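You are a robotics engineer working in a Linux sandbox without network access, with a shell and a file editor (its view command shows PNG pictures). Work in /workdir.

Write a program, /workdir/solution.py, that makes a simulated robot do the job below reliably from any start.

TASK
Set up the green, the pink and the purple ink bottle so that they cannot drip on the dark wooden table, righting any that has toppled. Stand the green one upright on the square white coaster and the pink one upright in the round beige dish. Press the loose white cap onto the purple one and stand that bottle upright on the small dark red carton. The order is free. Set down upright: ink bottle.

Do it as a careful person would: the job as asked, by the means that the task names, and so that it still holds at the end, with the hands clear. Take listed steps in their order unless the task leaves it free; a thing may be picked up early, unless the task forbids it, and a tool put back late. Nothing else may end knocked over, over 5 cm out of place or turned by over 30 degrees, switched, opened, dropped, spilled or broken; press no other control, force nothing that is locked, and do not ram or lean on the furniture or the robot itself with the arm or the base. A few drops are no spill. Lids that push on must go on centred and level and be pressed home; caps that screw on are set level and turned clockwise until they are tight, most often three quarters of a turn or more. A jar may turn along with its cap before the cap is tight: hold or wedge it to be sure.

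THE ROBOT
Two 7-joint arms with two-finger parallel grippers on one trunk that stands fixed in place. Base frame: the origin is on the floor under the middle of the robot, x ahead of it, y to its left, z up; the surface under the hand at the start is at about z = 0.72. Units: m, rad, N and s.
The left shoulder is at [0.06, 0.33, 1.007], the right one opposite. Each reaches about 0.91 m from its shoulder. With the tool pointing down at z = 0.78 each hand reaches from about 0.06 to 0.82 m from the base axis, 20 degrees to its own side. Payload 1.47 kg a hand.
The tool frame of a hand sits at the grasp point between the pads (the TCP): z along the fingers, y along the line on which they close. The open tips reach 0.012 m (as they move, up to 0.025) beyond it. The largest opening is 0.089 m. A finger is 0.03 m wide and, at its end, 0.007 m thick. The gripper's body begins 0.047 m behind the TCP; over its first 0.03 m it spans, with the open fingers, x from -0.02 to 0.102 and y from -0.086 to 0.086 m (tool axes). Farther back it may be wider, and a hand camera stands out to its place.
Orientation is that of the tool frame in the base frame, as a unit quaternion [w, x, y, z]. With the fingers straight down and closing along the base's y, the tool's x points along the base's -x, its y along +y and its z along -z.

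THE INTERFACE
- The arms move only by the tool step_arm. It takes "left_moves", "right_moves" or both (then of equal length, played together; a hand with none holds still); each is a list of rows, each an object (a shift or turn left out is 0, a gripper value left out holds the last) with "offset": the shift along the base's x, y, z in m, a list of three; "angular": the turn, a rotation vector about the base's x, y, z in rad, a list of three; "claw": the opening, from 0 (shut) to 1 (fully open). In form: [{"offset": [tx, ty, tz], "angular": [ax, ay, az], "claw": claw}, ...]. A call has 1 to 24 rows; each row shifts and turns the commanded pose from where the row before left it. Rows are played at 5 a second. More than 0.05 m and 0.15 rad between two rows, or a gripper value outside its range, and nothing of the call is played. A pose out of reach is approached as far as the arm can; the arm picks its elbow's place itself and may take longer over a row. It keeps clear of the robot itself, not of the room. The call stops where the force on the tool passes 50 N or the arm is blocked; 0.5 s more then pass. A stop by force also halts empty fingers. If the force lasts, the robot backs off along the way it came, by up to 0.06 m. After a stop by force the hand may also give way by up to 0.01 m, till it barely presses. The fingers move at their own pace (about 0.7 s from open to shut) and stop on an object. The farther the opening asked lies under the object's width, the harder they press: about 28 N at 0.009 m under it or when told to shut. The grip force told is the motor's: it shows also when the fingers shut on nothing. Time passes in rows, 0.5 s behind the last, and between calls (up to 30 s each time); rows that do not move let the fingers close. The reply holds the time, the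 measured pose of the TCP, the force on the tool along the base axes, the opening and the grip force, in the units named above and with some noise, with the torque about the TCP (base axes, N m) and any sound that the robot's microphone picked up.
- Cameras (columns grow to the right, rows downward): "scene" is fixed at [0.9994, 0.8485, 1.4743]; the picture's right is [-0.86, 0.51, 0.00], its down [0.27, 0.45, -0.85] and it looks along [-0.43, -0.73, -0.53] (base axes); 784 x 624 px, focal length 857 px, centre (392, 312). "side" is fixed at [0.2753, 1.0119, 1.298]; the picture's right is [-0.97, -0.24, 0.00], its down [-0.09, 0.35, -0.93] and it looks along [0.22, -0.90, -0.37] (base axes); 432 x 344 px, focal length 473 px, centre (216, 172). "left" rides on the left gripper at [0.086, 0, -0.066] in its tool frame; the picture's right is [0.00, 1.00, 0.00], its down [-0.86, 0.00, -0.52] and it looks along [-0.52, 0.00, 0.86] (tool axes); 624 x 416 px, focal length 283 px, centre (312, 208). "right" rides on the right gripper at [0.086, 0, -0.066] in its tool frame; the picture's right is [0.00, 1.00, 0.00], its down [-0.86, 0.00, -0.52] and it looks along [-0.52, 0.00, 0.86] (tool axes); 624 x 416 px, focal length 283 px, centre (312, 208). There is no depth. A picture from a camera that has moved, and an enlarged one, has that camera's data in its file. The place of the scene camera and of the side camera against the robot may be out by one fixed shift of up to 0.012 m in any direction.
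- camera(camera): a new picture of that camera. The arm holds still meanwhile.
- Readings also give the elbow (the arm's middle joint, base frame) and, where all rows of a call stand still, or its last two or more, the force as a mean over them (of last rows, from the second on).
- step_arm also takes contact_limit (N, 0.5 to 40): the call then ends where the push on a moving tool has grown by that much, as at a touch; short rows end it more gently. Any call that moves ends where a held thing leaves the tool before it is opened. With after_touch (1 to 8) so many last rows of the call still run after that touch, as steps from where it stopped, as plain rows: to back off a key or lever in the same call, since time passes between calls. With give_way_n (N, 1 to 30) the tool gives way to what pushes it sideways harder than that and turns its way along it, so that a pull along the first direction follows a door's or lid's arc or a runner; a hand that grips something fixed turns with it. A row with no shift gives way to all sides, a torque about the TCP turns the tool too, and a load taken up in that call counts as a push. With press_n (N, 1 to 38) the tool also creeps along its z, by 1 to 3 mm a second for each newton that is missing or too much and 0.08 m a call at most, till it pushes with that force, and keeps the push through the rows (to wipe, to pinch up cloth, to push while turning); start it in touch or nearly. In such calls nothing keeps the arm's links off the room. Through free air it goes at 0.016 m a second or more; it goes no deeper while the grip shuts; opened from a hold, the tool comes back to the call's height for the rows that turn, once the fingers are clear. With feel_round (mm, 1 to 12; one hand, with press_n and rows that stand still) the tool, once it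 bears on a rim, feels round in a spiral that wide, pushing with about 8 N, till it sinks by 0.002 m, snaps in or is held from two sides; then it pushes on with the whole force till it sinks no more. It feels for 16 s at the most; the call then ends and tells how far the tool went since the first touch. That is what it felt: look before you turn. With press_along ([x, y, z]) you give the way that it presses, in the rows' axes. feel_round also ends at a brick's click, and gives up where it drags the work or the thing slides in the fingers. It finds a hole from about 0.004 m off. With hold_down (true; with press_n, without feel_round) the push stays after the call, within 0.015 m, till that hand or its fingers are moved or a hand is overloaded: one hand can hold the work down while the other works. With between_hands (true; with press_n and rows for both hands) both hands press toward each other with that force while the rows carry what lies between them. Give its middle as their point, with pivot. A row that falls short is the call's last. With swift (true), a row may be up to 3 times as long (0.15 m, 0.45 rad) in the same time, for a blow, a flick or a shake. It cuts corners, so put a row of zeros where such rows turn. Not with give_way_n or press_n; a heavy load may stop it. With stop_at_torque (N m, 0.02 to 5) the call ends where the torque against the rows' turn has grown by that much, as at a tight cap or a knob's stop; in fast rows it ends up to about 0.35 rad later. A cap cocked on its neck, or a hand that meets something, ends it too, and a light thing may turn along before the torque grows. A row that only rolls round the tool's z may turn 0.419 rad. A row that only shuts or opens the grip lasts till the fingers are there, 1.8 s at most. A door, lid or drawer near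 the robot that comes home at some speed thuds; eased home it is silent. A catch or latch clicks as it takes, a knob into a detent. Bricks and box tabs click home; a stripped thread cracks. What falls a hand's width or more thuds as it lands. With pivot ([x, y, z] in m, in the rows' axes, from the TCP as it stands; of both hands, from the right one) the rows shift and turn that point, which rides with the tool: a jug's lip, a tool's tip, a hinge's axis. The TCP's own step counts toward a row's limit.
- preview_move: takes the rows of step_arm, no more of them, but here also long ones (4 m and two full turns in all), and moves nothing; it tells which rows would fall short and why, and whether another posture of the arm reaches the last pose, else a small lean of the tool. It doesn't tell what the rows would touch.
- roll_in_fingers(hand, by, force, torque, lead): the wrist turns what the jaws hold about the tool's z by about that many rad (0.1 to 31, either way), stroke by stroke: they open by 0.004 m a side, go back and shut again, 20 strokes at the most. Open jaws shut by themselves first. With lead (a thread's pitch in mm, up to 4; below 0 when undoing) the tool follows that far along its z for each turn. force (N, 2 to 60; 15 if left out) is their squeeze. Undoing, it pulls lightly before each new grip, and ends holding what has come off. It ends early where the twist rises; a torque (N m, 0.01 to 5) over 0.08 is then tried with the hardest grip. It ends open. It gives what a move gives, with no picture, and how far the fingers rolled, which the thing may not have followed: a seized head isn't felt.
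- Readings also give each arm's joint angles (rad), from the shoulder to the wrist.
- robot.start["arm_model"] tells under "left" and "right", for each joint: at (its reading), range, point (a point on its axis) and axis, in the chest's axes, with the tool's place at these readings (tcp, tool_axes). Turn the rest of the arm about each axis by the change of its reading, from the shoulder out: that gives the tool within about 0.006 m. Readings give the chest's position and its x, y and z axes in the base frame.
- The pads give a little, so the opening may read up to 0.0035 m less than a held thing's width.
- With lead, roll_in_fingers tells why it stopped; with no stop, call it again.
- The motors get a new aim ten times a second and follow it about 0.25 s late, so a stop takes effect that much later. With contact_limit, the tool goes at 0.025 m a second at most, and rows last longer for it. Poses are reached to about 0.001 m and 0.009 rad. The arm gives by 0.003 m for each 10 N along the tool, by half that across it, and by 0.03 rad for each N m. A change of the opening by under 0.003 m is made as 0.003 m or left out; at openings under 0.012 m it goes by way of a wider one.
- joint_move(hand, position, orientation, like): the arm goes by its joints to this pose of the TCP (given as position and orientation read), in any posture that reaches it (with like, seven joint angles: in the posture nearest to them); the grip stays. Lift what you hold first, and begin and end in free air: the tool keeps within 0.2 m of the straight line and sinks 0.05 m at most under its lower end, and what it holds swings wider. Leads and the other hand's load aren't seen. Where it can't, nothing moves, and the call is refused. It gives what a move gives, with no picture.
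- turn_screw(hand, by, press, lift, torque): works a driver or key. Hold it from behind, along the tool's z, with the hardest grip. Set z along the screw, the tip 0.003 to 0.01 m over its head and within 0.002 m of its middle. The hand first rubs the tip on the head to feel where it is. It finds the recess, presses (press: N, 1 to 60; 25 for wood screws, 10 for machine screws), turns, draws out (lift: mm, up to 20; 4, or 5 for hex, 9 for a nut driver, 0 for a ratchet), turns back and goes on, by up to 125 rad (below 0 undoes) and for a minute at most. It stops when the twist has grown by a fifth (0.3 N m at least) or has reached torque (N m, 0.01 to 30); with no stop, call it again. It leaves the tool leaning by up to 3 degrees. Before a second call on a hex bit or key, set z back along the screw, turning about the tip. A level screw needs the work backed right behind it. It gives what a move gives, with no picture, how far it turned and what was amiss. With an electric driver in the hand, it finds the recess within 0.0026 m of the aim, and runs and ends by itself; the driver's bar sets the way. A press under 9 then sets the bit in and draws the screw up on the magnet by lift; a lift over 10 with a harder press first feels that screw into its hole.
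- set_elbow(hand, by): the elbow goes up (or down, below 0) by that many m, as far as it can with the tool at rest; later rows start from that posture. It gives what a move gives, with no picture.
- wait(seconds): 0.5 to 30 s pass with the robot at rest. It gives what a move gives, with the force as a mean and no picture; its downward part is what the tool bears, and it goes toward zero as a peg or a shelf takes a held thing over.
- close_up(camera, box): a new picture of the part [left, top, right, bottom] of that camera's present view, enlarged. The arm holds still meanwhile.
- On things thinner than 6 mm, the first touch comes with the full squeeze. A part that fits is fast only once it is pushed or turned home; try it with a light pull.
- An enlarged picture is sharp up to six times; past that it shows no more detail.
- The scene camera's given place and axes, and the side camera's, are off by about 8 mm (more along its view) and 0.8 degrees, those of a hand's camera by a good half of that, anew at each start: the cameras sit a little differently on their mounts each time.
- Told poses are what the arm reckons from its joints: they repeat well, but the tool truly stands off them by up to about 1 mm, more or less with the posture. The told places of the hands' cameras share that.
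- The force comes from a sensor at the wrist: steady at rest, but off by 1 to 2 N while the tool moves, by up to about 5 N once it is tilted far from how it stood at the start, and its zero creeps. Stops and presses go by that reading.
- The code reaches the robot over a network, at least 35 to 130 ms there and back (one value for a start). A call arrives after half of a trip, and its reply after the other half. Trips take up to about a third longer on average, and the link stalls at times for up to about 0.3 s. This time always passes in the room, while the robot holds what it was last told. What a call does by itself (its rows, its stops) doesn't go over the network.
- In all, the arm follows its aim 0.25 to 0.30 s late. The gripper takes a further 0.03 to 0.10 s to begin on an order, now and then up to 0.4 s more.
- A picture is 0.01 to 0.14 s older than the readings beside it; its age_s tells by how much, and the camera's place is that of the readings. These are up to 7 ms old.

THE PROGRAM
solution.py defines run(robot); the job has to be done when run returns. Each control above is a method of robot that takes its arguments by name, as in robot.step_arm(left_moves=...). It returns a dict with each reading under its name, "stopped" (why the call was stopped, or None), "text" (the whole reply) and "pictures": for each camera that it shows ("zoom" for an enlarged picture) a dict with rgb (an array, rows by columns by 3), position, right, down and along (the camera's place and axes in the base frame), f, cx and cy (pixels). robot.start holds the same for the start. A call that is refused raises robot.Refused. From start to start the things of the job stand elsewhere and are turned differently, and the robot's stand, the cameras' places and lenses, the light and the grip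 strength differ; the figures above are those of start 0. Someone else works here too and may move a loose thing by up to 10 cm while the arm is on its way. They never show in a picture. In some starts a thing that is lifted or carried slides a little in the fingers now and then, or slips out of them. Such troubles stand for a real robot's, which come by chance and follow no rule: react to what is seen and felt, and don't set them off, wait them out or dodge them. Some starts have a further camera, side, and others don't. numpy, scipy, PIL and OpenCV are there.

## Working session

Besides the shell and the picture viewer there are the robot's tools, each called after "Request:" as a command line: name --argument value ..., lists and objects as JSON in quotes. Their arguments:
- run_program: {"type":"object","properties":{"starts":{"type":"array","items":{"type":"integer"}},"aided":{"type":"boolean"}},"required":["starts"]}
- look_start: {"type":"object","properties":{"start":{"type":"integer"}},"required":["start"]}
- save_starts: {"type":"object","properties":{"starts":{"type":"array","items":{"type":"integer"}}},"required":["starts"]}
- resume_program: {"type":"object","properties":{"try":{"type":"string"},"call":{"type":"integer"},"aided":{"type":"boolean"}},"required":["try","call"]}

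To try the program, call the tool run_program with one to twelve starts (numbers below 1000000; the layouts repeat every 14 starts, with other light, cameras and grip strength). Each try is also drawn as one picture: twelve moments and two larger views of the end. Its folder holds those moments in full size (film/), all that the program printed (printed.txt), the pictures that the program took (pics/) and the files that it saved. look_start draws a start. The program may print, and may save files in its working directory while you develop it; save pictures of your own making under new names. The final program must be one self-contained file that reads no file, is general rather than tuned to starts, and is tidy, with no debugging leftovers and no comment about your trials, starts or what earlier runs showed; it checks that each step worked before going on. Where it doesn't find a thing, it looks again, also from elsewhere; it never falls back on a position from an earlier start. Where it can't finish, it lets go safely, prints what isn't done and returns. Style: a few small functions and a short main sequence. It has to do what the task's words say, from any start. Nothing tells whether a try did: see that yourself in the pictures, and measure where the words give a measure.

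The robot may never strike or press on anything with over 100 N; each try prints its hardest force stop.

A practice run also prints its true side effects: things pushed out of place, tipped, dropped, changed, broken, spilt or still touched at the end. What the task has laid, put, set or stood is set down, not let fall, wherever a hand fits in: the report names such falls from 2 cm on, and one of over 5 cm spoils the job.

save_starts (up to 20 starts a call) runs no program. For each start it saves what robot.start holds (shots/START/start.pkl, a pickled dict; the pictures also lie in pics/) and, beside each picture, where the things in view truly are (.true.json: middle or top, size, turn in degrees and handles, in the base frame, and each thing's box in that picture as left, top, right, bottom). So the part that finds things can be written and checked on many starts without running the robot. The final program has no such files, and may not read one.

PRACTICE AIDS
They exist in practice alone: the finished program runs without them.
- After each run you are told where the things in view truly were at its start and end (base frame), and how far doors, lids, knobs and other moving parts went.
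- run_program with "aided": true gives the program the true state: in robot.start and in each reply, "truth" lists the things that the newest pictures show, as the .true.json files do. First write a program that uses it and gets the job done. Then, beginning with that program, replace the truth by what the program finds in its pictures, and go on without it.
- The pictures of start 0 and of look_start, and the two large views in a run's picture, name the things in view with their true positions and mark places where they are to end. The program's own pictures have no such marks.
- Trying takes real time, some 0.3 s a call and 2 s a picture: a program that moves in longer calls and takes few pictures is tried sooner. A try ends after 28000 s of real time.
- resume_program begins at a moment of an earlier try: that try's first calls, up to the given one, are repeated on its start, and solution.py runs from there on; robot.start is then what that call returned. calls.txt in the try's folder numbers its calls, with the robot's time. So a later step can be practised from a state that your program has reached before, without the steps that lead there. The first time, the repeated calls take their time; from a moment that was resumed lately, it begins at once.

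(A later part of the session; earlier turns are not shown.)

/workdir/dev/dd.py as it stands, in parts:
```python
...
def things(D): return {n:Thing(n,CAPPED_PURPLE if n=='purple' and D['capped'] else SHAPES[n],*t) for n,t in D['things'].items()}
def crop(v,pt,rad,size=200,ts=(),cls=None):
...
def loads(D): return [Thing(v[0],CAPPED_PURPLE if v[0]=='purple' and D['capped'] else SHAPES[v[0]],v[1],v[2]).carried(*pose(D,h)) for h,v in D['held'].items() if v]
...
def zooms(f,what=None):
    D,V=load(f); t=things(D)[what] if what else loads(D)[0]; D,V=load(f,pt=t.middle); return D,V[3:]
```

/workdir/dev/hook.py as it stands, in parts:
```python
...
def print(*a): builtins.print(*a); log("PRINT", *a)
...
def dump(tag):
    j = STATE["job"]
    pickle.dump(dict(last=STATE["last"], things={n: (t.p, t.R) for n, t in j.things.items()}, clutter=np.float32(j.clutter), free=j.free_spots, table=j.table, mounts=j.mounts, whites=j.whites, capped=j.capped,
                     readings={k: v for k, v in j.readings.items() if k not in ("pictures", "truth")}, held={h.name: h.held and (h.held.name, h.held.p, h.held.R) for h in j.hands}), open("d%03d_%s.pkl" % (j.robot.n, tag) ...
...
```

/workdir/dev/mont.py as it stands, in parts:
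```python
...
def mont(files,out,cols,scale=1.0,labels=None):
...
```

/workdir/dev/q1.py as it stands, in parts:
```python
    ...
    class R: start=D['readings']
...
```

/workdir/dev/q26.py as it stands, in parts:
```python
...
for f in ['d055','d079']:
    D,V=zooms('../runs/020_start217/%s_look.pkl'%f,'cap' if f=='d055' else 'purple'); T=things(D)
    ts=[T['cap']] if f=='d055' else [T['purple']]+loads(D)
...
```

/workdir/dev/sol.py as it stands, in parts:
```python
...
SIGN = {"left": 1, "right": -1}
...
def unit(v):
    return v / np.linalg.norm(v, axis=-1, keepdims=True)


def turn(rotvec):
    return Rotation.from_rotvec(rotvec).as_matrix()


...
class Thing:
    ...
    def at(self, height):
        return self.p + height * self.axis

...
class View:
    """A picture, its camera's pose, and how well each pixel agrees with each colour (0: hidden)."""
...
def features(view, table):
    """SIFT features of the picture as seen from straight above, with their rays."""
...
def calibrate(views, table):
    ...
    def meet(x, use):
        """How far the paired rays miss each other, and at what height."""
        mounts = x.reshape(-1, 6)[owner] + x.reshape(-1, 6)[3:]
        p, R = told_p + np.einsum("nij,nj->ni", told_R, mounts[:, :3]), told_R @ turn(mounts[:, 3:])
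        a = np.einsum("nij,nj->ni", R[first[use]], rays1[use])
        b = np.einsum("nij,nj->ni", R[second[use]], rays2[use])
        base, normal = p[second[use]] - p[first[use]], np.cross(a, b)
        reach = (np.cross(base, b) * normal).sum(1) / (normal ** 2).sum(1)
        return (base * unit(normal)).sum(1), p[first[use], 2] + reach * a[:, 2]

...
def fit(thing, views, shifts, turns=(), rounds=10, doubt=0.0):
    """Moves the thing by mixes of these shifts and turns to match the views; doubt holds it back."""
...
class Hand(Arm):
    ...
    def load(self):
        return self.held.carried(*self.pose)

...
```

```bash
cd /workdir/dev && cat q1.py dd.py; cat q28.py q29.py q30.py
```

```text
from dd import *
np.set_printoptions(precision=3,suppress=True,linewidth=160)
def mkjob(f):
    D=pickle.load(open(f,'rb'))
    class R: start=D['readings']
    j=Job(R); j.table=D['table']; j.things=things(D); j.clutter=D['clutter']; j.free_spots=np.reshape(D['free'],(-1,3)); j.capped=D['capped']; j.mounts=D['mounts']; j.whites=D['whites']
    for h in j.hands:
        v=D['held'][h.name]
        if v: h.held=Thing(v[0],CAPPED_PURPLE if v[0]=='purple' and D['capped'] else SHAPES[v[0]],v[1],v[2])
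    return j,D
if __name__=='__main__':
    j,D=mkjob('/workdir/runs/009_start28/d138_survey.pkl'); h=j.hands[1]
    way=j.setting_way(h,'dish'); print(way)
    Hand.move=lambda s,*a,**k: print('move',a[0])
    def sw(s,q):
        print('from',s.joints); path=np.linspace(s.joints,q,int(abs(q-s.joints).max())+2)[1:]
        for like,e,w,p,R in zip(path,*s.links(path)): print(like,'el',e,'wr',w,'p',p,'z',R[:,2])
        print(s.links(np.linspace(s.joints,q,12))[2])
    Hand.swing=sw
    j.travel(h,way.p+.05*Z,way.R,way.q)
import sys,pickle; sys.path.insert(0,'/workdir/dev')
from sol import *
import sol
from mont import mont
def fingers(cam,p,w=.02):
    if cam=='scene': return ()
    Rc=np.column_stack([p['right'],p['down'],p['along']]); M=np.column_stack([[0,1,0],[-.856,0,-.517],[-.517,0,.856]])
    R=Rc@M.T; t=np.array(p['position'])-R@[.0864,0,-.0668]
    steps=np.array(list(itertools.product((0,1),repeat=3)))
    return [t+(lo+steps*(hi-lo))*[1,sd,1]@R.T for lo,hi in hand_boxes(w)[:4] for sd in (1,-1)]
def blinds(r,pt=None,cam=None):
    P=[part for h in SIGN for part in Hand(None,h,r).parts(2)]
    return P if pt is None else [x for x in P if np.linalg.norm(x.mean(0)-cam)<np.linalg.norm(pt-cam)+.005]
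def load(f,n=None,pt=None):
    D=pickle.load(open(f,'rb')); L=D['last'][-n:] if n else D['last']
    V=[View(c,p,blinds(p.get('readings',D['readings']),pt,np.array(p['position']))).develop(D['mounts'][c],D['whites'][c]) for _,c,p in L]
    return D,V
def things(D): return {n:Thing(n,CAPPED_PURPLE if n=='purple' and D['capped'] else SHAPES[n],*t) for n,t in D['things'].items()}
def crop(v,pt,rad,size=200,ts=(),cls=None):
    c=v.project(np.array(pt)); h=rad*v.f/np.linalg.norm(pt-v.p); s=size/2/h
    M=np.array([[s,0,size/2-s*(c[0]-.5)],[0,s,size/2-s*(c[1]-.5)]])
    src=v.rgb[...,::-1] if cls is None else cv2.cvtColor(np.uint8((v.maps[1:-1,1:-1,COLOUR[cls]]+1)*127),cv2.COLOR_GRAY2BGR)
    im=cv2.warpAffine(np.ascontiguousarray(src),M,(size,size),flags=cv2.INTER_CUBIC)
    for t in ts:
        uv=(v.project(t.points)-c)*s+size/2
        cv2.polylines(im,[np.int32(cv2.convexHull(np.float32(uv)))],True,(0,255,0),1)
    return im
def pose(D,h):
    r=D['readings']; w,x,y,z=r[h+'_orientation']; return np.array(r[h+'_position']),Rotation.from_quat([x,y,z,w]).as_matrix()
def loads(D): return [Thing(v[0],CAPPED_PURPLE if v[0]=='purple' and D['capped'] else SHAPES[v[0]],v[1],v[2]).carried(*pose(D,h)) for h,v in D['held'].items() if v]
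def show(v,ts,size=240,cls=None):
    src=v.rgb[...,::-1] if cls is None else cv2.cvtColor(np.uint8((v.maps[1:-1,1:-1,COLOUR[cls]]+1)*127),cv2.COLOR_GRAY2BGR)
    s=size/max(src.shape[:2]); im=cv2.resize(np.ascontiguousarray(src),None,fx=s,fy=s,interpolation=cv2.INTER_AREA)
    for t in ts: cv2.polylines(im,[np.int32(cv2.convexHull(np.float32(v.project(t.points)*s)))],True,(0,255,0),1)
    return im
def zooms(f,what=None):
    D,V=load(f); t=things(D)[what] if what else loads(D)[0]; D,V=load(f,pt=t.middle); return D,V[3:]
from q1 import *
import glob
ims=[];names=[]
for d in sorted(glob.glob('../runs/01[3-9]*')+glob.glob('../runs/02*')):
    for f in sorted(glob.glob(d+'/d*_look.pkl')):
        D=pickle.load(open(f,'rb')); h=[h for h,v in D['held'].items() if v and v[0]=='cap']
        if not h: continue
        D,V=zooms(f); c=loads(D)[0]; v=[v for v in V if v.camera==h[0]]
        if v:
            im=crop(v[0],c.middle,.028,150,[c]); cv2.putText(im,d.split('start')[1],(2,12),0,.45,(0,255,255),1); ims.append(im); names.append(f)
        break
pickle.dump(names,open('caphover.pkl','wb'))
mont(ims,'m0.png',10); print(len(ims))
from q1 import *
import glob,copy
from multiprocessing import Pool
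P=SHAPES['purple']; SIDE=P[(P.points[:,2]<.0828)]
def one(f):
    d=f.rsplit('/',1)[0]; L=sorted(glob.glob(d+'/d???_look.pkl')); i=L.index(f) if f in L else -1
    if i<1: return
    D,V=zooms(f,'purple'); h=[h for h,v in D['held'].items() if v][0]
    if abs(D['held'][h][2][2,2])<.9: return
    D0,V0=zooms(L[i-1],'cap'); c0=things(D0)['cap']; pu0=things(D)['purple']
    own=lambda V:[v for v in V if v.camera==h]
    F=lambda t,V:fit(t,V,[X*.002,Y*.002],doubt=.004)
    Rt,Rs=pose(D0,h)[1],pose(D,h)[1]
    dc=F(c0,own(V0)).p-F(c0,V0).p; dp=F(pu0,own(V)).p-F(pu0,V).p
    xt,xs=unit(Rt[:,0]*[1,1,0]),unit(Rs[:,0]*[1,1,0])
    corr=dp-xs*(dc@xt)
    off=np.full(3,np.nan)
    try:
        D2,V2=zooms(L[i+2],'purple'); T=things(D2)
        if 'cap' in T and T['cap'].p[2]>.8 and not any(D2['held'].values()):
            pu=F(replace(T['purple'],shape=SIDE),V2); W=list(registered(V2,pu)) or V2
            off=fit(Thing('cap',SHAPES['cap'],pu.at(.09),pu.R),W,pu.R.T[:2]*.0015,doubt=.002).p-pu.p
    except Exception as e: pass
    return d[8:],np.degrees(np.arccos(np.clip(xt@xs,-1,1))),off[:2]*1e3,(off+corr)[:2]*1e3,dc@xt*1e3,np.array([dp@xs,dp@np.cross(Z,xs)])*1e3
np.set_printoptions(precision=1)
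with Pool(2) as p:
    R=[o for o in p.map(one,pickle.load(open('caphover.pkl','rb'))) if o]
for o in R: print(o[0][9:],'turn %3.0f'%o[1],'now',o[2],'own',o[3],'dcap %.1f'%o[4],'dpur',o[5])
for k in (2,3): a=np.array([np.hypot(*o[k]) for o in R]); print('rms %.2f max %.2f'%(np.sqrt(np.nanmean(a**2)),np.nanmax(a)))
from q1 import *
import glob,copy,re
from multiprocessing import Pool
def one(d):
    f=sorted(glob.glob(d+'/d???_survey.pkl'))[0]; D,V=load(f); T=things(D); o=d[8:]+' tab %.4f '%D['table']
    for c in ('left','right','scene'):
        o+=' %s%s'%(c[0],np.round(D['mounts'][c]*1e3).astype(int).tolist())
    E=[]
    for v in V:
        t=T['cap']; s=fit(t,[v],v.R.T[:2]*.0015,doubt=.004); E.append(np.linalg.norm(s.p-t.p)*1e3)
    return o+' '+str(np.round(E,1))
with Pool(2) as p:
    for o in p.imap(one,sorted(glob.glob('../runs/016*')+glob.glob('../runs/020*'))): print(o.replace(', ',','))
```

```bash
cd /workdir/dev && cat > q31.py <<'E'
from q1 import *
d='../runs/021_start229/'
ims=[]
for f,what in (('d053_look','cap'),('d077_look','purple'),('d091_look','cap'),('d108_look','cap'),('d125_look','purple')):
    D,V=zooms(d+f+'.pkl',what); T=things(D); pt=T['cap'].middle if what=='cap' else T['purple'].at(.1)
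    ts=[T[n] for n in ('cap','purple') if n in T]+loads(D)
    row=[crop(v,pt,.035,250,ts) for v in V]; row+=[np.zeros((250,250,3),np.uint8)]*(3-len(row))
    row+=[crop(v,pt,.035,250,ts,'white') for v in V][:2]; row+=[np.zeros((250,250,3),np.uint8)]*(5-len(row))
    print(f,[v.camera for v in V]); ims+=row
mont(ims,'m0.png',5)
E
python q31.py
```

```text
d053_look ['left', 'right', 'scene']
d077_look ['left', 'right', 'scene']
d091_look ['left', 'right', 'scene']
d108_look ['left', 'right', 'scene']
d125_look ['left', 'right', 'scene']
```

View /workdir/dev/m0.png

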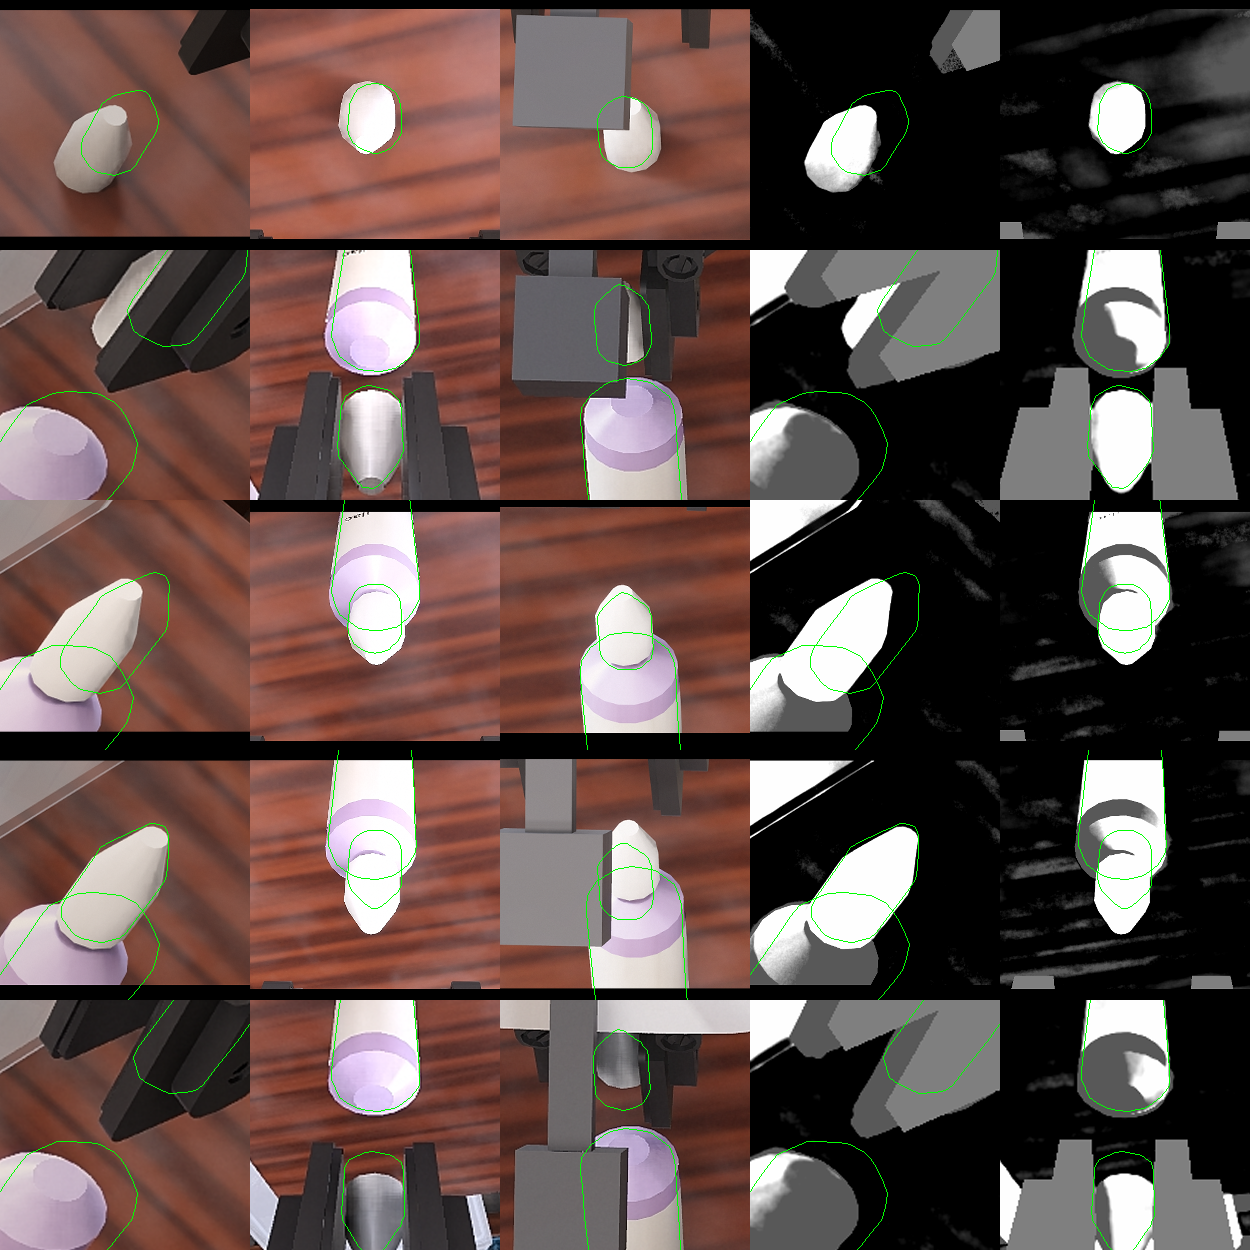

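```bash
cd /workdir/dev && cat > q32.py <<'E'
from q1 import *
import glob
from multiprocessing import Pool
def one(d):
    f=sorted(glob.glob(d+'/d???_survey.pkl'))[0]; D,V=load(f); T=things(D); o=d[8:]+' tab %.4f '%D['table']
    for c in ('left','right','scene'):
        o+=' %s%s'%(c[0],np.round(D['mounts'][c]*1e3).astype(int).tolist())
    E=[]
    for v in V:
        t=T['cap']; s=fit(t,[v],v.R.T[:2]*.003,doubt=.004); E.append(np.linalg.norm(s.p-t.p)*1e3)
    return o+' '+str(np.round(E,1))
with Pool(2) as p:
    for o in p.imap(one,sorted(glob.glob('../runs/021*'))): print(o.replace(', ',','))
D,V=load('../runs/021_start229/d040_survey.pkl'); T=things(D)
mont([crop(v,T[n].middle,.06,150,[T[n]]) for n in ('cap','purple','carton','dish') for v in V],'m0.png',9)
E
python q32.py; awk '$1+0<=45' /workdir/runs/021_start229/log.txt | cut -c1-200
```

```text
021_start227 tab 0.7203  l[2,-4,7,1,2,-6] r[3,2,-3,-2,7,2] s[5,-10,4,9,10,-8] [0.4 0.6 1.6 1.3 0.7 0.  0.8 1.4 0.7]
021_start228 tab 0.7201  l[-3,-1,1,-3,4,0] r[1,0,6,4,3,-1] s[-3,-11,-6,1,8,-5] [0.3 1.8 0.7 0.2 0.4 1.  0.1 3.7 0.8]
021_start229 tab 0.7197  l[5,3,16,4,7,-3] r[3,-3,-3,6,-1,-1] s[2,5,-2,3,10,2] [1.2 0.4 1.3 6.8 1.4 0.  1.4 0.7 1.2]
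021_start230 tab 0.7191  l[-1,4,1,6,0,-8] r[-1,2,2,1,0,0] s[5,-5,6,-5,-3,-10] [1.5 1.1 1.4 0.6 1.6 0.  0.5 1.1 0.1]
021_start231 tab 0.7200  l[-1,0,3,-8,5,12] r[-2,0,-3,-5,0,-4] s[-7,-2,12,-21,-6,-8] [0.1 0.  0.4 0.5 0.2 1.9 0.1 2.4 0.8]
021_start232 tab 0.7201  l[-3,2,-3,-3,1,2] r[3,-3,12,-5,-1,2] s[3,3,14,-4,5,-11] [0.1 0.  0.8 0.7 0.1 0.3 0.2 1.9 0.1]
021_start233 tab 0.7203  l[0,2,6,5,3,3] r[-2,-1,-1,5,11,3] s[-1,-1,0,0,11,-10] [0.9 1.8 0.1 0.2 0.8 0.2 1.  1.1 0.5]
021_start235 tab 0.7203  l[4,1,5,6,-2,2] r[2,0,0,1,-4,-10] s[0,12,-1,13,-1,2] [0.1 0.  1.  1.  0.4 2.4 0.9 0.9 0.2]
021_start236 tab 0.7201  l[-4,1,0,-12,1,3] r[0,0,3,1,-4,-1] s[-8,-4,20,6,9,-11] [0.8 1.8 0.6 0.7 1.  0.  0.6 0.6 0.1]
021_start237 tab 0.7199  l[-2,2,1,-3,-4,-5] r[4,3,-5,-3,-7,-1] s[-8,-1,15,-6,-10,-4] [0.1 0.4 0.8 0.4 0.5 0.9 0.4 1.5 0.2]
021_start238 tab 0.7200  l[1,-1,5,-7,3,4] r[4,2,1,-9,8,-6] s[15,3,0,7,2,4] [0.7 0.  0.7 0.5 0.2 1.8 1.2 1.5 0.4]
021_start239 tab 0.7202  l[-1,-6,1,-1,-10,3] r[2,-2,2,-8,5,-13] s[1,-5,-4,10,-10,12] [0.2 0.  0.9 0.6 0.6 0.7 0.8 1.3 0.4]
   0.0   #1 joint l 0 [0.4415, 0.2255, 1.0366] F [-0.2, 0.1, 0.2] w 0.0888 q [0.1, -0.4, -0.1, 2.4, 0.5, 1.1, -2.2] dq 0.03 el [-0.02, 0.34, 1.29]  
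   1.5   #2 joint l 0 [0.4502, 0.2903, 1.0296] F [-0.5, -0.1, -0.1] w 0.0888 q [-0.5, -0.8, 0.3, 2.7, 1.2, 0.8, -1.5] dq 0.05 el [-0.08, 0.24, 1.25]  
   3.1   #3 joint r 0 [0.4407, -0.2685, 1.0174] F [-0.2, -0.5, 0.0] w 0.0888 q [1.0, -0.6, -0.8, 2.3, -0.0, 1.1, -2.3] dq 0.01 el [0.02, -0.46, 1.27]  
   4.6   #4 joint r 0 [0.4456, -0.279, 1.0238] F [-0.1, 0.0, 0.4] w 0.0888 q [0.4, -0.6, -0.5, 2.5, 0.5, 0.9, -2.0] dq 0.01 el [-0.04, -0.4, 1.28]  
   6.0   #5 joint r 0 [0.4504, -0.2905, 1.0286] F [0.5, -0.5, 0.1] w 0.0888 q [-0.5, -0.8, 0.3, 2.7, 1.2, 0.8, -1.5] dq 0.04 el [-0.08, -0.24, 1.26]  
   7.8   #6 step_ l 1 [0.4503, 0.2897, 1.0297] F [-0.3, 0.0, -0.5] w 0.02 q [-0.5, -0.8, 0.3, 2.7, 1.2, 0.8, -1.5]  el [-0.08, 0.24, 1.25]  
   9.2   #7 joint l 0 [0.4626, 0.2342, 1.0302] F [-0.2, 0.2, -0.3] w 0.02 q [-0.3, -0.6, 0.4, 2.5, 0.8, 0.8, -0.9] dq 0.01 el [-0.06, 0.27, 1.27]  
  10.7   #8 joint l 0 [0.4754, 0.1793, 1.0301] F [0.0, 0.0, -0.1] w 0.02 q [-0.1, -0.5, 0.4, 2.4, 0.4, 0.8, -0.3] dq 0.01 el [-0.02, 0.3, 1.29]  
  12.2   #9 joint l 0 [0.4877, 0.1252, 1.0304] F [-0.1, 0.4, -0.2] w 0.02 q [0.2, -0.3, 0.3, 2.3, -0.0, 0.7, 0.3] dq 0.01 el [0.01, 0.32, 1.3]  
  13.6   #10 joint l 0 [0.5, 0.0698, 1.0305] F [0.0, 0.5, -0.2] w 0.02 q [0.4, -0.2, 0.2, 2.3, -0.4, 0.6, 0.8] dq 0.02 el [0.04, 0.32, 1.3]  
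  14.9   #12 joint l 0 [0.6104, 0.0748, 1.011] F [-0.3, -0.1, -0.1] w 0.02 q [0.6, 0.1, -0.1, 1.9, -0.2, 0.6, 0.5] dq 0.02 el [0.14, 0.28, 1.29]  
  16.4   #13 joint l 0 [0.7202, 0.0797, 0.99] F [-0.2, 0.0, 0.2] w 0.02 q [0.3, 0.5, 0.1, 1.4, -0.2, 0.9, 0.3] dq 0.01 el [0.25, 0.26, 1.23]  
  17.8   #15 joint l 0 [0.6953, 0.1304, 0.9922] F [0.1, -0.4, -0.1] w 0.02 q [0.1, 0.5, 0.2, 1.4, 0.1, 1.0, -0.2] dq 0.01 el [0.24, 0.29, 1.24]  
  19.2   #16 joint l 0 [0.6697, 0.1804, 0.9943] F [-0.2, 0.1, -0.3] w 0.02 q [0.1, 0.4, -0.0, 1.4, 0.4, 1.2, -0.8] dq 0.02 el [0.23, 0.31, 1.25]  
  20.7   #17 joint l 0 [0.6452, 0.2302, 0.9967] F [0.2, 0.1, 0.1] w 0.02 q [0.1, 0.4, -0.2, 1.6, 0.7, 1.3, -1.4] dq 0.00 el [0.22, 0.33, 1.26]  
  22.2   #18 joint l 0 [0.6195, 0.2808, 1.0001] F [0.1, 0.0, 0.5] w 0.02 q [-0.3, 0.3, 0.1, 1.8, 0.9, 1.3, -2.0] dq 0.01 el [0.19, 0.37, 1.27]  
  23.7   #20 joint l 0 [0.5347, 0.2852, 1.0152] F [0.3, 0.5, -0.3] w 0.02 q [-0.6, -0.2, 0.3, 2.3, 1.1, 1.1, -1.9] dq 0.04 el [0.07, 0.32, 1.3]  
  25.3   #21 joint l 0 [0.4496, 0.2901, 1.0295] F [-0.5, -0.3, -0.1] w 0.02 q [-0.5, -0.8, 0.3, 2.7, 1.2, 0.9, -1.5] dq 0.01 el [-0.08, 0.24, 1.25]  
  26.7   #23 step_ r 1 [0.4502, -0.2901, 1.0299] F [0.4, -0.7, 0.4] w 0.0196 q [-0.5, -0.8, 0.3, 2.7, 1.2, 0.8, -1.5]  el [-0.08, -0.24, 1.25]  
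  28.2   #24 joint r 0 [0.4626, -0.2343, 1.0304] F [0.1, -0.2, 0.3] w 0.0196 q [-0.3, -0.6, 0.4, 2.5, 0.8, 0.8, -0.9] dq 0.01 el [-0.06, -0.27, 1.27]  
  29.7   #25 joint r 0 [0.4752, -0.1794, 1.0305] F [0.5, -0.3, 0.2] w 0.0196 q [-0.1, -0.5, 0.4, 2.4, 0.4, 0.8, -0.3] dq 0.02 el [-0.02, -0.3, 1.29]  
  31.2   #26 joint r 0 [0.4873, -0.1245, 1.0302] F [0.4, -0.5, 0.0] w 0.0196 q [0.2, -0.3, 0.3, 2.3, -0.0, 0.7, 0.3] dq 0.01 el [0.01, -0.32, 1.3]  
  32.6   #27 joint r 0 [0.5002, -0.0695, 1.0298] F [0.7, -0.8, 0.5] w 0.0196 q [0.4, -0.2, 0.2, 2.3, -0.4, 0.6, 0.8] dq 0.01 el [0.04, -0.32, 1.3]  
  34.0   #29 joint r 0 [0.6107, -0.0745, 1.0095] F [0.1, -0.3, 0.6] w 0.0196 q [0.1, 0.2, 0.4, 1.9, -0.4, 0.7, 0.6] dq 0.01 el [0.15, -0.3, 1.29]  
  35.3   #30 joint r 0 [0.7202, -0.0802, 0.99] F [0.0, -0.2, 0.4] w 0.0196 q [0.3, 0.5, 0.1, 1.4, -0.2, 0.9, 0.3] dq 0.01 el [0.25, -0.26, 1.23]  
  36.7   #32 joint r 0 [0.695, -0.1302, 0.9927] F [0.0, -0.3, -0.1] w 0.0196 q [0.1, 0.5, 0.2, 1.4, 0.0, 1.1, -0.2] dq 0.01 el [0.24, -0.29, 1.24]  
  38.1   #33 joint r 0 [0.6697, -0.1803, 0.9958] F [0.6, -0.1, 0.2] w 0.0196 q [0.2, 0.4, -0.1, 1.4, 0.4, 1.2, -0.8] dq 0.01 el [0.23, -0.3, 1.25]  
  39.6   #34 joint r 0 [0.6453, -0.2301, 0.9975] F [0.1, -0.2, 0.2] w 0.0196 q [0.1, 0.4, -0.2, 1.6, 0.7, 1.3, -1.4] dq 0.00 el [0.22, -0.33, 1.26]  
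  41.1   #35 joint r 0 [0.6198, -0.2801, 1.0008] F [0.4, -0.3, 0.5] w 0.0196 q [-0.3, 0.3, 0.1, 1.8, 0.9, 1.3, -2.0] dq 0.01 el [0.19, -0.36, 1.27]  
  42.5   #37 joint r 0 [0.5349, -0.285, 1.0153] F [0.5, -0.2, 0.6] w 0.0196 q [-0.6, -0.2, 0.3, 2.3, 1.1, 1.1, -1.9] dq 0.03 el [0.07, -0.32, 1.3]  
  44.2   #38 joint r 0 [0.4497, -0.2893, 1.0295] F [0.4, -0.2, 0.5] w 0.0196 q [-0.5, -0.8, 0.3, 2.7, 1.2, 0.9, -1.5] dq 0.00 el [-0.08, -0.23, 1.25]  
```

View /workdir/dev/m0.png

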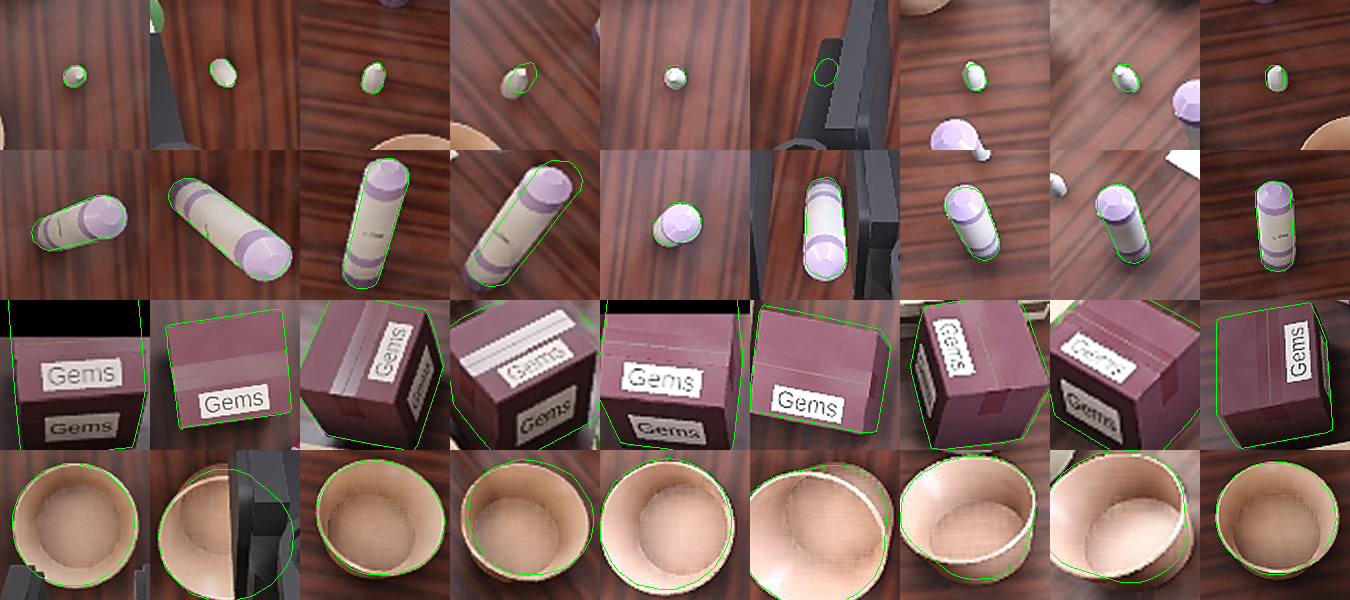

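```bash
cd /workdir/dev && ls ../runs/021_start229/pics | head -24; cat ../runs/021_start229/pics/000_left.json; ls /workdir/shots | head -30; ls /workdir/shots/0 /workdir/shots/0/pics 2>/dev/null; ls *.py
```

```text
000_left.json
000_left.png
000_right.json
000_right.png
000_scene.json
000_scene.png
000_side.json
000_side.png
013_left.json
013_left.png
017_left.json
017_left.png
023_left.json
023_left.png
026_left.json
026_left.png
033_right.json
033_right.png
037_right.json
037_right.png
043_right.json
043_right.png
046_right.json
046_right.png
{"position": [0.3466, 0.1618, 1.1115], "right": [0.0063, 1.0, -0.0062], "down": [0.8531, -0.0022, 0.5219], "along": [0.5217, -0.0085, -0.853], "f": 282.9, "cx": 312.0, "cy": 208.0, "age_s": 0.015}0
1
11
12
13
14
15
16
17
18
19
2
3
4
5
6
7
8
9
/workdir/shots/0:
pics
start.pkl

/workdir/shots/0/pics:
000_left.json
000_left.png
000_left.true.json
000_right.json
000_right.png
000_right.true.json
000_scene.json
000_scene.png
000_scene.true.json
000_side.json
000_side.png
000_side.true.json
base.py
cal0.py
cal1.py
col0.py
col1.py
col2.py
dd.py
drill.py
e1.py
e2.py
e3.py
e30.py
e31.py
e32.py
e33.py
e4.py
e5.py
ed.py
fk.py
grid.py
hook.py
k1.py
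k2.py
mont.py
p1_see.py
p2_act.py
p2_arm.py
p3_job.py
q1.py
q10.py
q11.py
q12.py
q13.py
q14.py
q2.py
q20.py
q21.py
q22.py
q23.py
q24.py
q25.py
q26.py
q27.py
q28.py
q29.py
q3.py
q30.py
q31.py
q32.py
q4.py
q5.py
q6.py
q7.py
q8.py
q9.py
room.py
short.py
sol.py
t1.py
t2.py
t3.py
t4.py
t5.py
t6.py
t7.py
t8.py
truth.py
x1.py
x2.py
```

```bash
cd /workdir/dev && cat > cal2.py <<'E'
# builds a cache of matches for every run's first survey
from q1 import *
import glob,json,os
from PIL import Image
from multiprocessing import Pool
def startviews(d):
    o=[]
    for c in SIGN:
        p=json.load(open(f'{d}/pics/000_{c}.json')); p['rgb']=np.array(Image.open(f'{d}/pics/000_{c}.png').convert('RGB')); o.append(View(c,p))
    return o
def raw(d):
    f=sorted(glob.glob(d+'/d???_survey.pkl'))[0]; D=pickle.load(open(f,'rb'))
    return D,startviews(d)+[View(c,p) for _,c,p in D['last']]
def one(d):
    try:
        D,views=raw(d)
    except Exception as e: return None
    if len(views)!=11: return None
    found=[features(v,.72) for v in views]
    pairs=[(i,j,found[i][0][a.queryIdx],found[j][0][a.trainIdx],a.distance/b.distance) for i,j in itertools.combinations(range(len(views)),2) if min(len(found[i][0]),len(found[j][0]))>2
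           for a,b in cv2.BFMatcher().knnMatch(found[i][1],found[j][1],k=2) if a.distance<.8*b.distance]
    return d,dict(pairs=list(map(np.array,zip(*pairs))),cams=[v.camera for v in views],p=np.array([v.p for v in views]),R=np.array([v.R for v in views]),mounts=D['mounts'],table=D['table'])
if __name__=='__main__':
    cv2.setNumThreads(1)
    with Pool(2) as p: C=dict(o for o in p.map(one,sorted(glob.glob('../runs/01[3-6]*')+glob.glob('../runs/02*'))) if o)
    pickle.dump(C,open('matches.pkl','wb')); print(len(C))
E
time python cal2.py
cat > cal3.py <<'E'
from q1 import *
C=pickle.load(open('matches.pkl','rb'))
def calib(c,stages=((0.03, 0.012), (0.005, 0.006), (0.002, 0.003), (0.002, 0.003)),verbose=False,table=.72,pv=(0.0002,0.0004)):
    first,second,rays1,rays2,_=c['pairs']; cameras=["left","right","scene"]; owner=[cameras.index(x) for x in c['cams']]; told_p,told_R=c['p'],c['R']
    prior = np.repeat([0.004, 0.008] * 2 + [0.012, 0.015] + list(pv) * len(owner), 3)
    def meet(x, use):
        mounts = x.reshape(-1, 6)[owner] + x.reshape(-1, 6)[3:]
        p, R = told_p + np.einsum("nij,nj->ni", told_R, mounts[:, :3]), told_R @ turn(mounts[:, 3:])
        a = np.einsum("nij,nj->ni", R[first[use]], rays1[use])
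        b = np.einsum("nij,nj->ni", R[second[use]], rays2[use])
        base, normal = p[second[use]] - p[first[use]], np.cross(a, b)
        reach = (np.cross(base, b) * normal).sum(1) / (normal ** 2).sum(1)
        return (base * unit(normal)).sum(1), p[first[use], 2] + reach * a[:, 2]
    def residuals(x):
        miss, height = meet(x, use)
        return np.r_[miss * 4 / gate, x / prior, np.full(4, (height[flat].mean() - table) / 0.001)]
    x, level = np.zeros(len(prior)), table
    for gate, window in stages:
        miss, height = meet(x, slice(None))
        use = (abs(miss) < gate) & (height > table - 0.04) & (height < table + 0.18)
        level = np.median(height[use & (abs(height - level) < 2 * window)])
        flat = abs(height[use] - level) < window
        x = least_squares(residuals, x, loss="soft_l1", x_scale=prior, ftol=1e-5).x
        level = np.median(meet(x, use)[1][flat])
        if verbose:
            print(gate,use.sum(),flat.sum(),'per view',np.bincount(np.r_[first[use],second[use]],minlength=11),np.round(x[:18]*1e3).astype(int))
    if verbose: print(np.round(x[18:].reshape(-1,6)*1e3,1))
    return x,level
if __name__=='__main__':
    for k in ('../runs/021_start229','../runs/021_start232'): calib(C[k],verbose=True)
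E
python cal3.py
```

```text
53
0.03 4770 1586 per view [ 664  611 1036  957 1253  959  865  541  874  628 1152] [ 3  5 18  9 10  5  0 -3  3  7  2  2  1 17  8 13 10  9]
0.005 3523 1831 per view [457 362 826 720 941 755 693 373 609 427 883] [ 4  4 16  6  7 -1  2 -3 -3  7  0  1  2 10  0  7 11  5]
0.002 3082 1687 per view [397 307 724 629 819 689 620 316 531 360 772] [ 5  4 16  5  7 -3  3 -3 -3  6 -1 -1  2  6 -2  4 11  2]
0.002 3092 1738 per view [396 305 726 629 823 687 623 322 536 361 776] [ 5  4 16  4  7 -3  3 -3 -3  6 -1 -1  2  5 -2  3 10  2]
[[-0.1 -0.7 -0.4  2.7 -0.1 -0. ]
 [ 0.   0.5  0.2 -0.5 -0.1  0.1]
 [-0.9  0.   0.3 -2.5 -0.5 -3.5]
 [ 0.3  0.5  0.6 -3.  -1.6 -1. ]
 [-0.1  0.4  0.   0.   4.7  1.8]
 [ 1.5 -0.5 -0.8  3.5  8.8  2.5]
 [-0.  -0.1  0.1  1.2 -0.2  0.5]
 [ 0.2  0.  -0.4  0.   0.2  0.3]
 [ 0.1  0.1 -0.2 -2.   0.3 -0.9]
 [-0.4 -0.5  0.2  0.6 -0.2 -0.3]
 [ 0.   0.  -0.   0.   0.   0. ]]
0.03 4866 1839 per view [ 955  321 1067  917 1235 1328  965  613  879  611  841] [ -2   1   1  -1  -1   3   2  -3  13  -2   1   3   3   0  17 -10   5  -8]
0.005 3607 1926 per view [ 646  195  799  667  976 1012  742  407  634  395  741] [ -3   2  -2  -3   0   2   4  -3  12  -4  -1   2   4   3  15  -6   4 -11]
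0.002 3072 1476 per view [552 146 658 571 853 906 610 329 528 322 669] [ -3   2  -2  -3   0   2   3  -3  12  -5  -1   2   3   3  15  -4   4 -11]
0.002 3070 1486 per view [553 142 656 577 852 906 606 329 527 320 672] [ -3   2  -3  -3   1   2   3  -3  12  -5  -1   2   3   3  14  -4   5 -11]
[[-0.1  0.1 -0.1 -0.3  0.1  0.1]
 [ 0.1 -0.2  0.6  0.4  0.  -0. ]
 [ 0.  -0.1 -0.   0.3 -0.  -0. ]
 [-0.  -0.1 -0.  -0.1 -0.1  0. ]
 [-0.1  0.3  0.2 -0.3 -0.1  0.2]
 [ 0.2 -0.1  0.   0.9  0.1 -0.4]
 [ 0.1 -0.1 -0.2 -0.3  1.   0.7]
 [-0.1  0.3 -0.1  0.2  0.  -0.5]
 [-0.  -0.1  0.1 -0.1 -0.2 -0.3]
 [-0.1  0.1 -0.1 -0.1 -0.3  0.3]
 [ 0.   0.   0.  -0.   0.  -0. ]]
real	5m28.831s
user	10m27.307s
sys	0m3.498s
```

```bash
cd /workdir/dev && cat > cal4.py <<'E'
from q1 import *
from multiprocessing import Pool
C=pickle.load(open('matches.pkl','rb'))
def calib(c,lens=(0.0001,0.0001),stages=((0.03, 0.012), (0.005, 0.006), (0.002, 0.003), (0.002, 0.003)),table=.72,pv=(0.0002,0.0004)):
    first,second,rays1,rays2,_=c['pairs']; cameras=["left","right","scene"]; owner=np.array([cameras.index(x) for x in c['cams']]); told_p,told_R=c['p'],c['R']
    prior = np.r_[np.repeat([0.004, 0.008] * 2 + [0.012, 0.015] + list(pv) * len(owner), 3),np.tile(lens,3)]
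    def bend(r,o,L):
        uv=r[:,:2]/r[:,2:]; uv=uv*(1+L[o,0]+L[o,1]*(uv**2).sum(1))[:,None]; return unit(np.c_[uv,np.ones(len(uv))])
    def meet(x, use):
        L=x[-6:].reshape(3,2); x=x[:-6]
        mounts = x.reshape(-1, 6)[owner] + x.reshape(-1, 6)[3:]
        p, R = told_p + np.einsum("nij,nj->ni", told_R, mounts[:, :3]), told_R @ turn(mounts[:, 3:])
        a = np.einsum("nij,nj->ni", R[first[use]], bend(rays1[use],owner[first[use]],L))
        b = np.einsum("nij,nj->ni", R[second[use]], bend(rays2[use],owner[second[use]],L))
        base, normal = p[second[use]] - p[first[use]], np.cross(a, b)
        reach = (np.cross(base, b) * normal).sum(1) / (normal ** 2).sum(1)
        return (base * unit(normal)).sum(1), p[first[use], 2] + reach * a[:, 2]
    def residuals(x):
        miss, height = meet(x, use)
        return np.r_[miss * 4 / gate, x / prior, np.full(4, (height[flat].mean() - table) / 0.001)]
    x, level = np.zeros(len(prior)), table
    for gate, window in stages:
        miss, height = meet(x, slice(None))
        use = (abs(miss) < gate) & (height > table - 0.04) & (height < table + 0.18)
        level = np.median(height[use & (abs(height - level) < 2 * window)])
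        flat = abs(height[use] - level) < window
        x = least_squares(residuals, x, loss="soft_l1", x_scale=prior, ftol=1e-5).x
        level = np.median(meet(x, use)[1][flat])
    miss,height=meet(x,use)
    return x,use.sum(),np.median(abs(miss))*1e3,np.median(abs(height[flat]-level))*1e3
def one(k):
    o=k[8:]+'\n'
    for lens in ((1e-5,1e-5),(.03,1e-5),(.03,.03)):
        x,n,m,h=calib(C[k],lens); o+='  n%d miss %.3f flat %.2f pv %.1f '%(n,m,h,abs(x[18:-6].reshape(-1,6)[:,3:]).max()*1e3)+str(np.round(x[:18]*1e3).astype(int).tolist())+str(np.round(x[-6:]*1e3).astype(int).tolist())+'\n'
    return o.replace(', ',',')
if __name__=='__main__':
    with Pool(2) as p:
        for o in p.imap(one,['../runs/021_start%d'%i for i in (229,232,228,236)]+['../runs/020_start217','../runs/020_start214']): print(o,end='')
E
OMP_NUM_THREADS=1 timeout 500 python cal4.py; grep -h -o '"f": [0-9.]*' ../runs/021_*/pics/000_left.json ../runs/021_*/pics/000_right.json | tr '\n' ' '
```

```text
021_start229
  n3092 miss 0.343 flat 0.67 pv 8.8 [5,4,16,4,7,-3,3,-3,-3,6,-1,-1,2,5,-2,3,10,2][0,0,0,0,0,0]
  n3091 miss 0.345 flat 0.69 pv 8.5 [5,4,18,4,7,-3,2,-4,-3,6,-1,-1,2,6,-3,3,10,2][6,0,1,0,0,0]
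  n3091 miss 0.337 flat 0.68 pv 9.7 [5,4,18,4,7,-4,3,-4,-2,6,-1,-1,3,5,-6,3,10,1][5,-2,2,-2,-5,-7]
021_start232
  n3070 miss 0.354 flat 0.63 pv 1.0 [-3,2,-3,-3,1,2,3,-3,12,-5,-1,2,3,3,14,-4,5,-11][0,0,0,0,0,0]
  n3066 miss 0.350 flat 0.63 pv 1.0 [-3,2,-2,-2,1,1,3,-3,11,-5,-1,2,3,4,15,-4,5,-11][2,0,-1,0,1,0]
  n3068 miss 0.353 flat 0.63 pv 0.9 [-3,2,-2,-2,0,2,3,-3,11,-5,-1,2,3,3,11,-5,4,-12][1,-1,-1,-1,-4,-11]
021_start228
  n2507 miss 0.451 flat 0.57 pv 1.0 [-3,-1,1,-3,4,0,1,0,6,4,3,-1,-3,-11,-6,1,7,-6][0,0,0,0,0,0]
  n2509 miss 0.450 flat 0.58 pv 1.1 [-3,-1,0,-2,4,0,1,0,5,4,3,-2,-3,-11,-3,1,7,-6][-2,0,-2,0,2,0]
  n2511 miss 0.454 flat 0.58 pv 1.2 [-2,-1,0,-2,4,0,1,0,5,4,3,-2,-2,-11,0,2,6,-6][-3,-1,-1,0,4,6]
021_start236
  n2978 miss 0.321 flat 0.67 pv 2.1 [-4,1,0,-12,1,2,0,0,3,0,-4,-1,-8,-4,20,7,9,-11][0,0,0,0,0,0]
  n2980 miss 0.319 flat 0.67 pv 2.3 [-4,1,0,-12,1,2,0,0,4,0,-4,-1,-8,-4,18,6,9,-12][1,0,3,0,-2,0]
  n2977 miss 0.323 flat 0.67 pv 2.1 [-4,1,0,-12,1,2,0,0,5,0,-5,-1,-8,-5,15,6,8,-11][1,-1,4,0,-5,-5]
020_start217
  n2180 miss 0.468 flat 0.90 pv 4.7 [1,-1,7,-2,-1,6,1,-3,-4,-4,-4,-7,0,-9,11,15,3,-14][0,0,0,0,0,0]
  n2182 miss 0.453 flat 0.93 pv 4.5 [1,-1,5,-2,-1,6,2,-4,-1,-5,-4,-7,-1,-10,17,15,5,-14][-2,0,9,0,9,0]
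  n2176 miss 0.458 flat 0.97 pv 4.4 [1,-1,5,-2,-1,6,2,-3,-1,-4,-5,-7,-1,-13,3,12,4,-15][-3,-2,9,-3,-7,-21]
020_start214
  n2158 miss 0.466 flat 0.75 pv 1.7 [1,0,12,4,5,7,6,-3,-4,1,6,-6,-3,-2,-18,12,13,-3][0,0,0,0,0,0]
  n2160 miss 0.473 flat 0.76 pv 1.3 [1,0,12,4,5,8,6,-3,-2,0,6,-6,-4,-2,-17,12,14,-3][0,0,5,0,2,0]
  n2162 miss 0.471 flat 0.77 pv 1.6 [1,0,12,4,5,7,6,-3,-2,0,6,-6,-5,-2,-15,12,15,-3][0,1,5,-1,3,4]
"f": 282.9 "f": 282.9 "f": 282.9 "f": 282.9 "f": 282.9 "f": 282.9 "f": 282.9 "f": 282.9 "f": 282.9 "f": 282.9 "f": 282.9 "f": 282.9 "f": 282.9 "f": 282.9 "f": 282.9 "f": 282.9 "f": 282.9 "f": 282.9 "f": 282.9 "f": 282.9 "f": 282.9 "f": 282.9 "f": 282.9 "f": 282.9 
```

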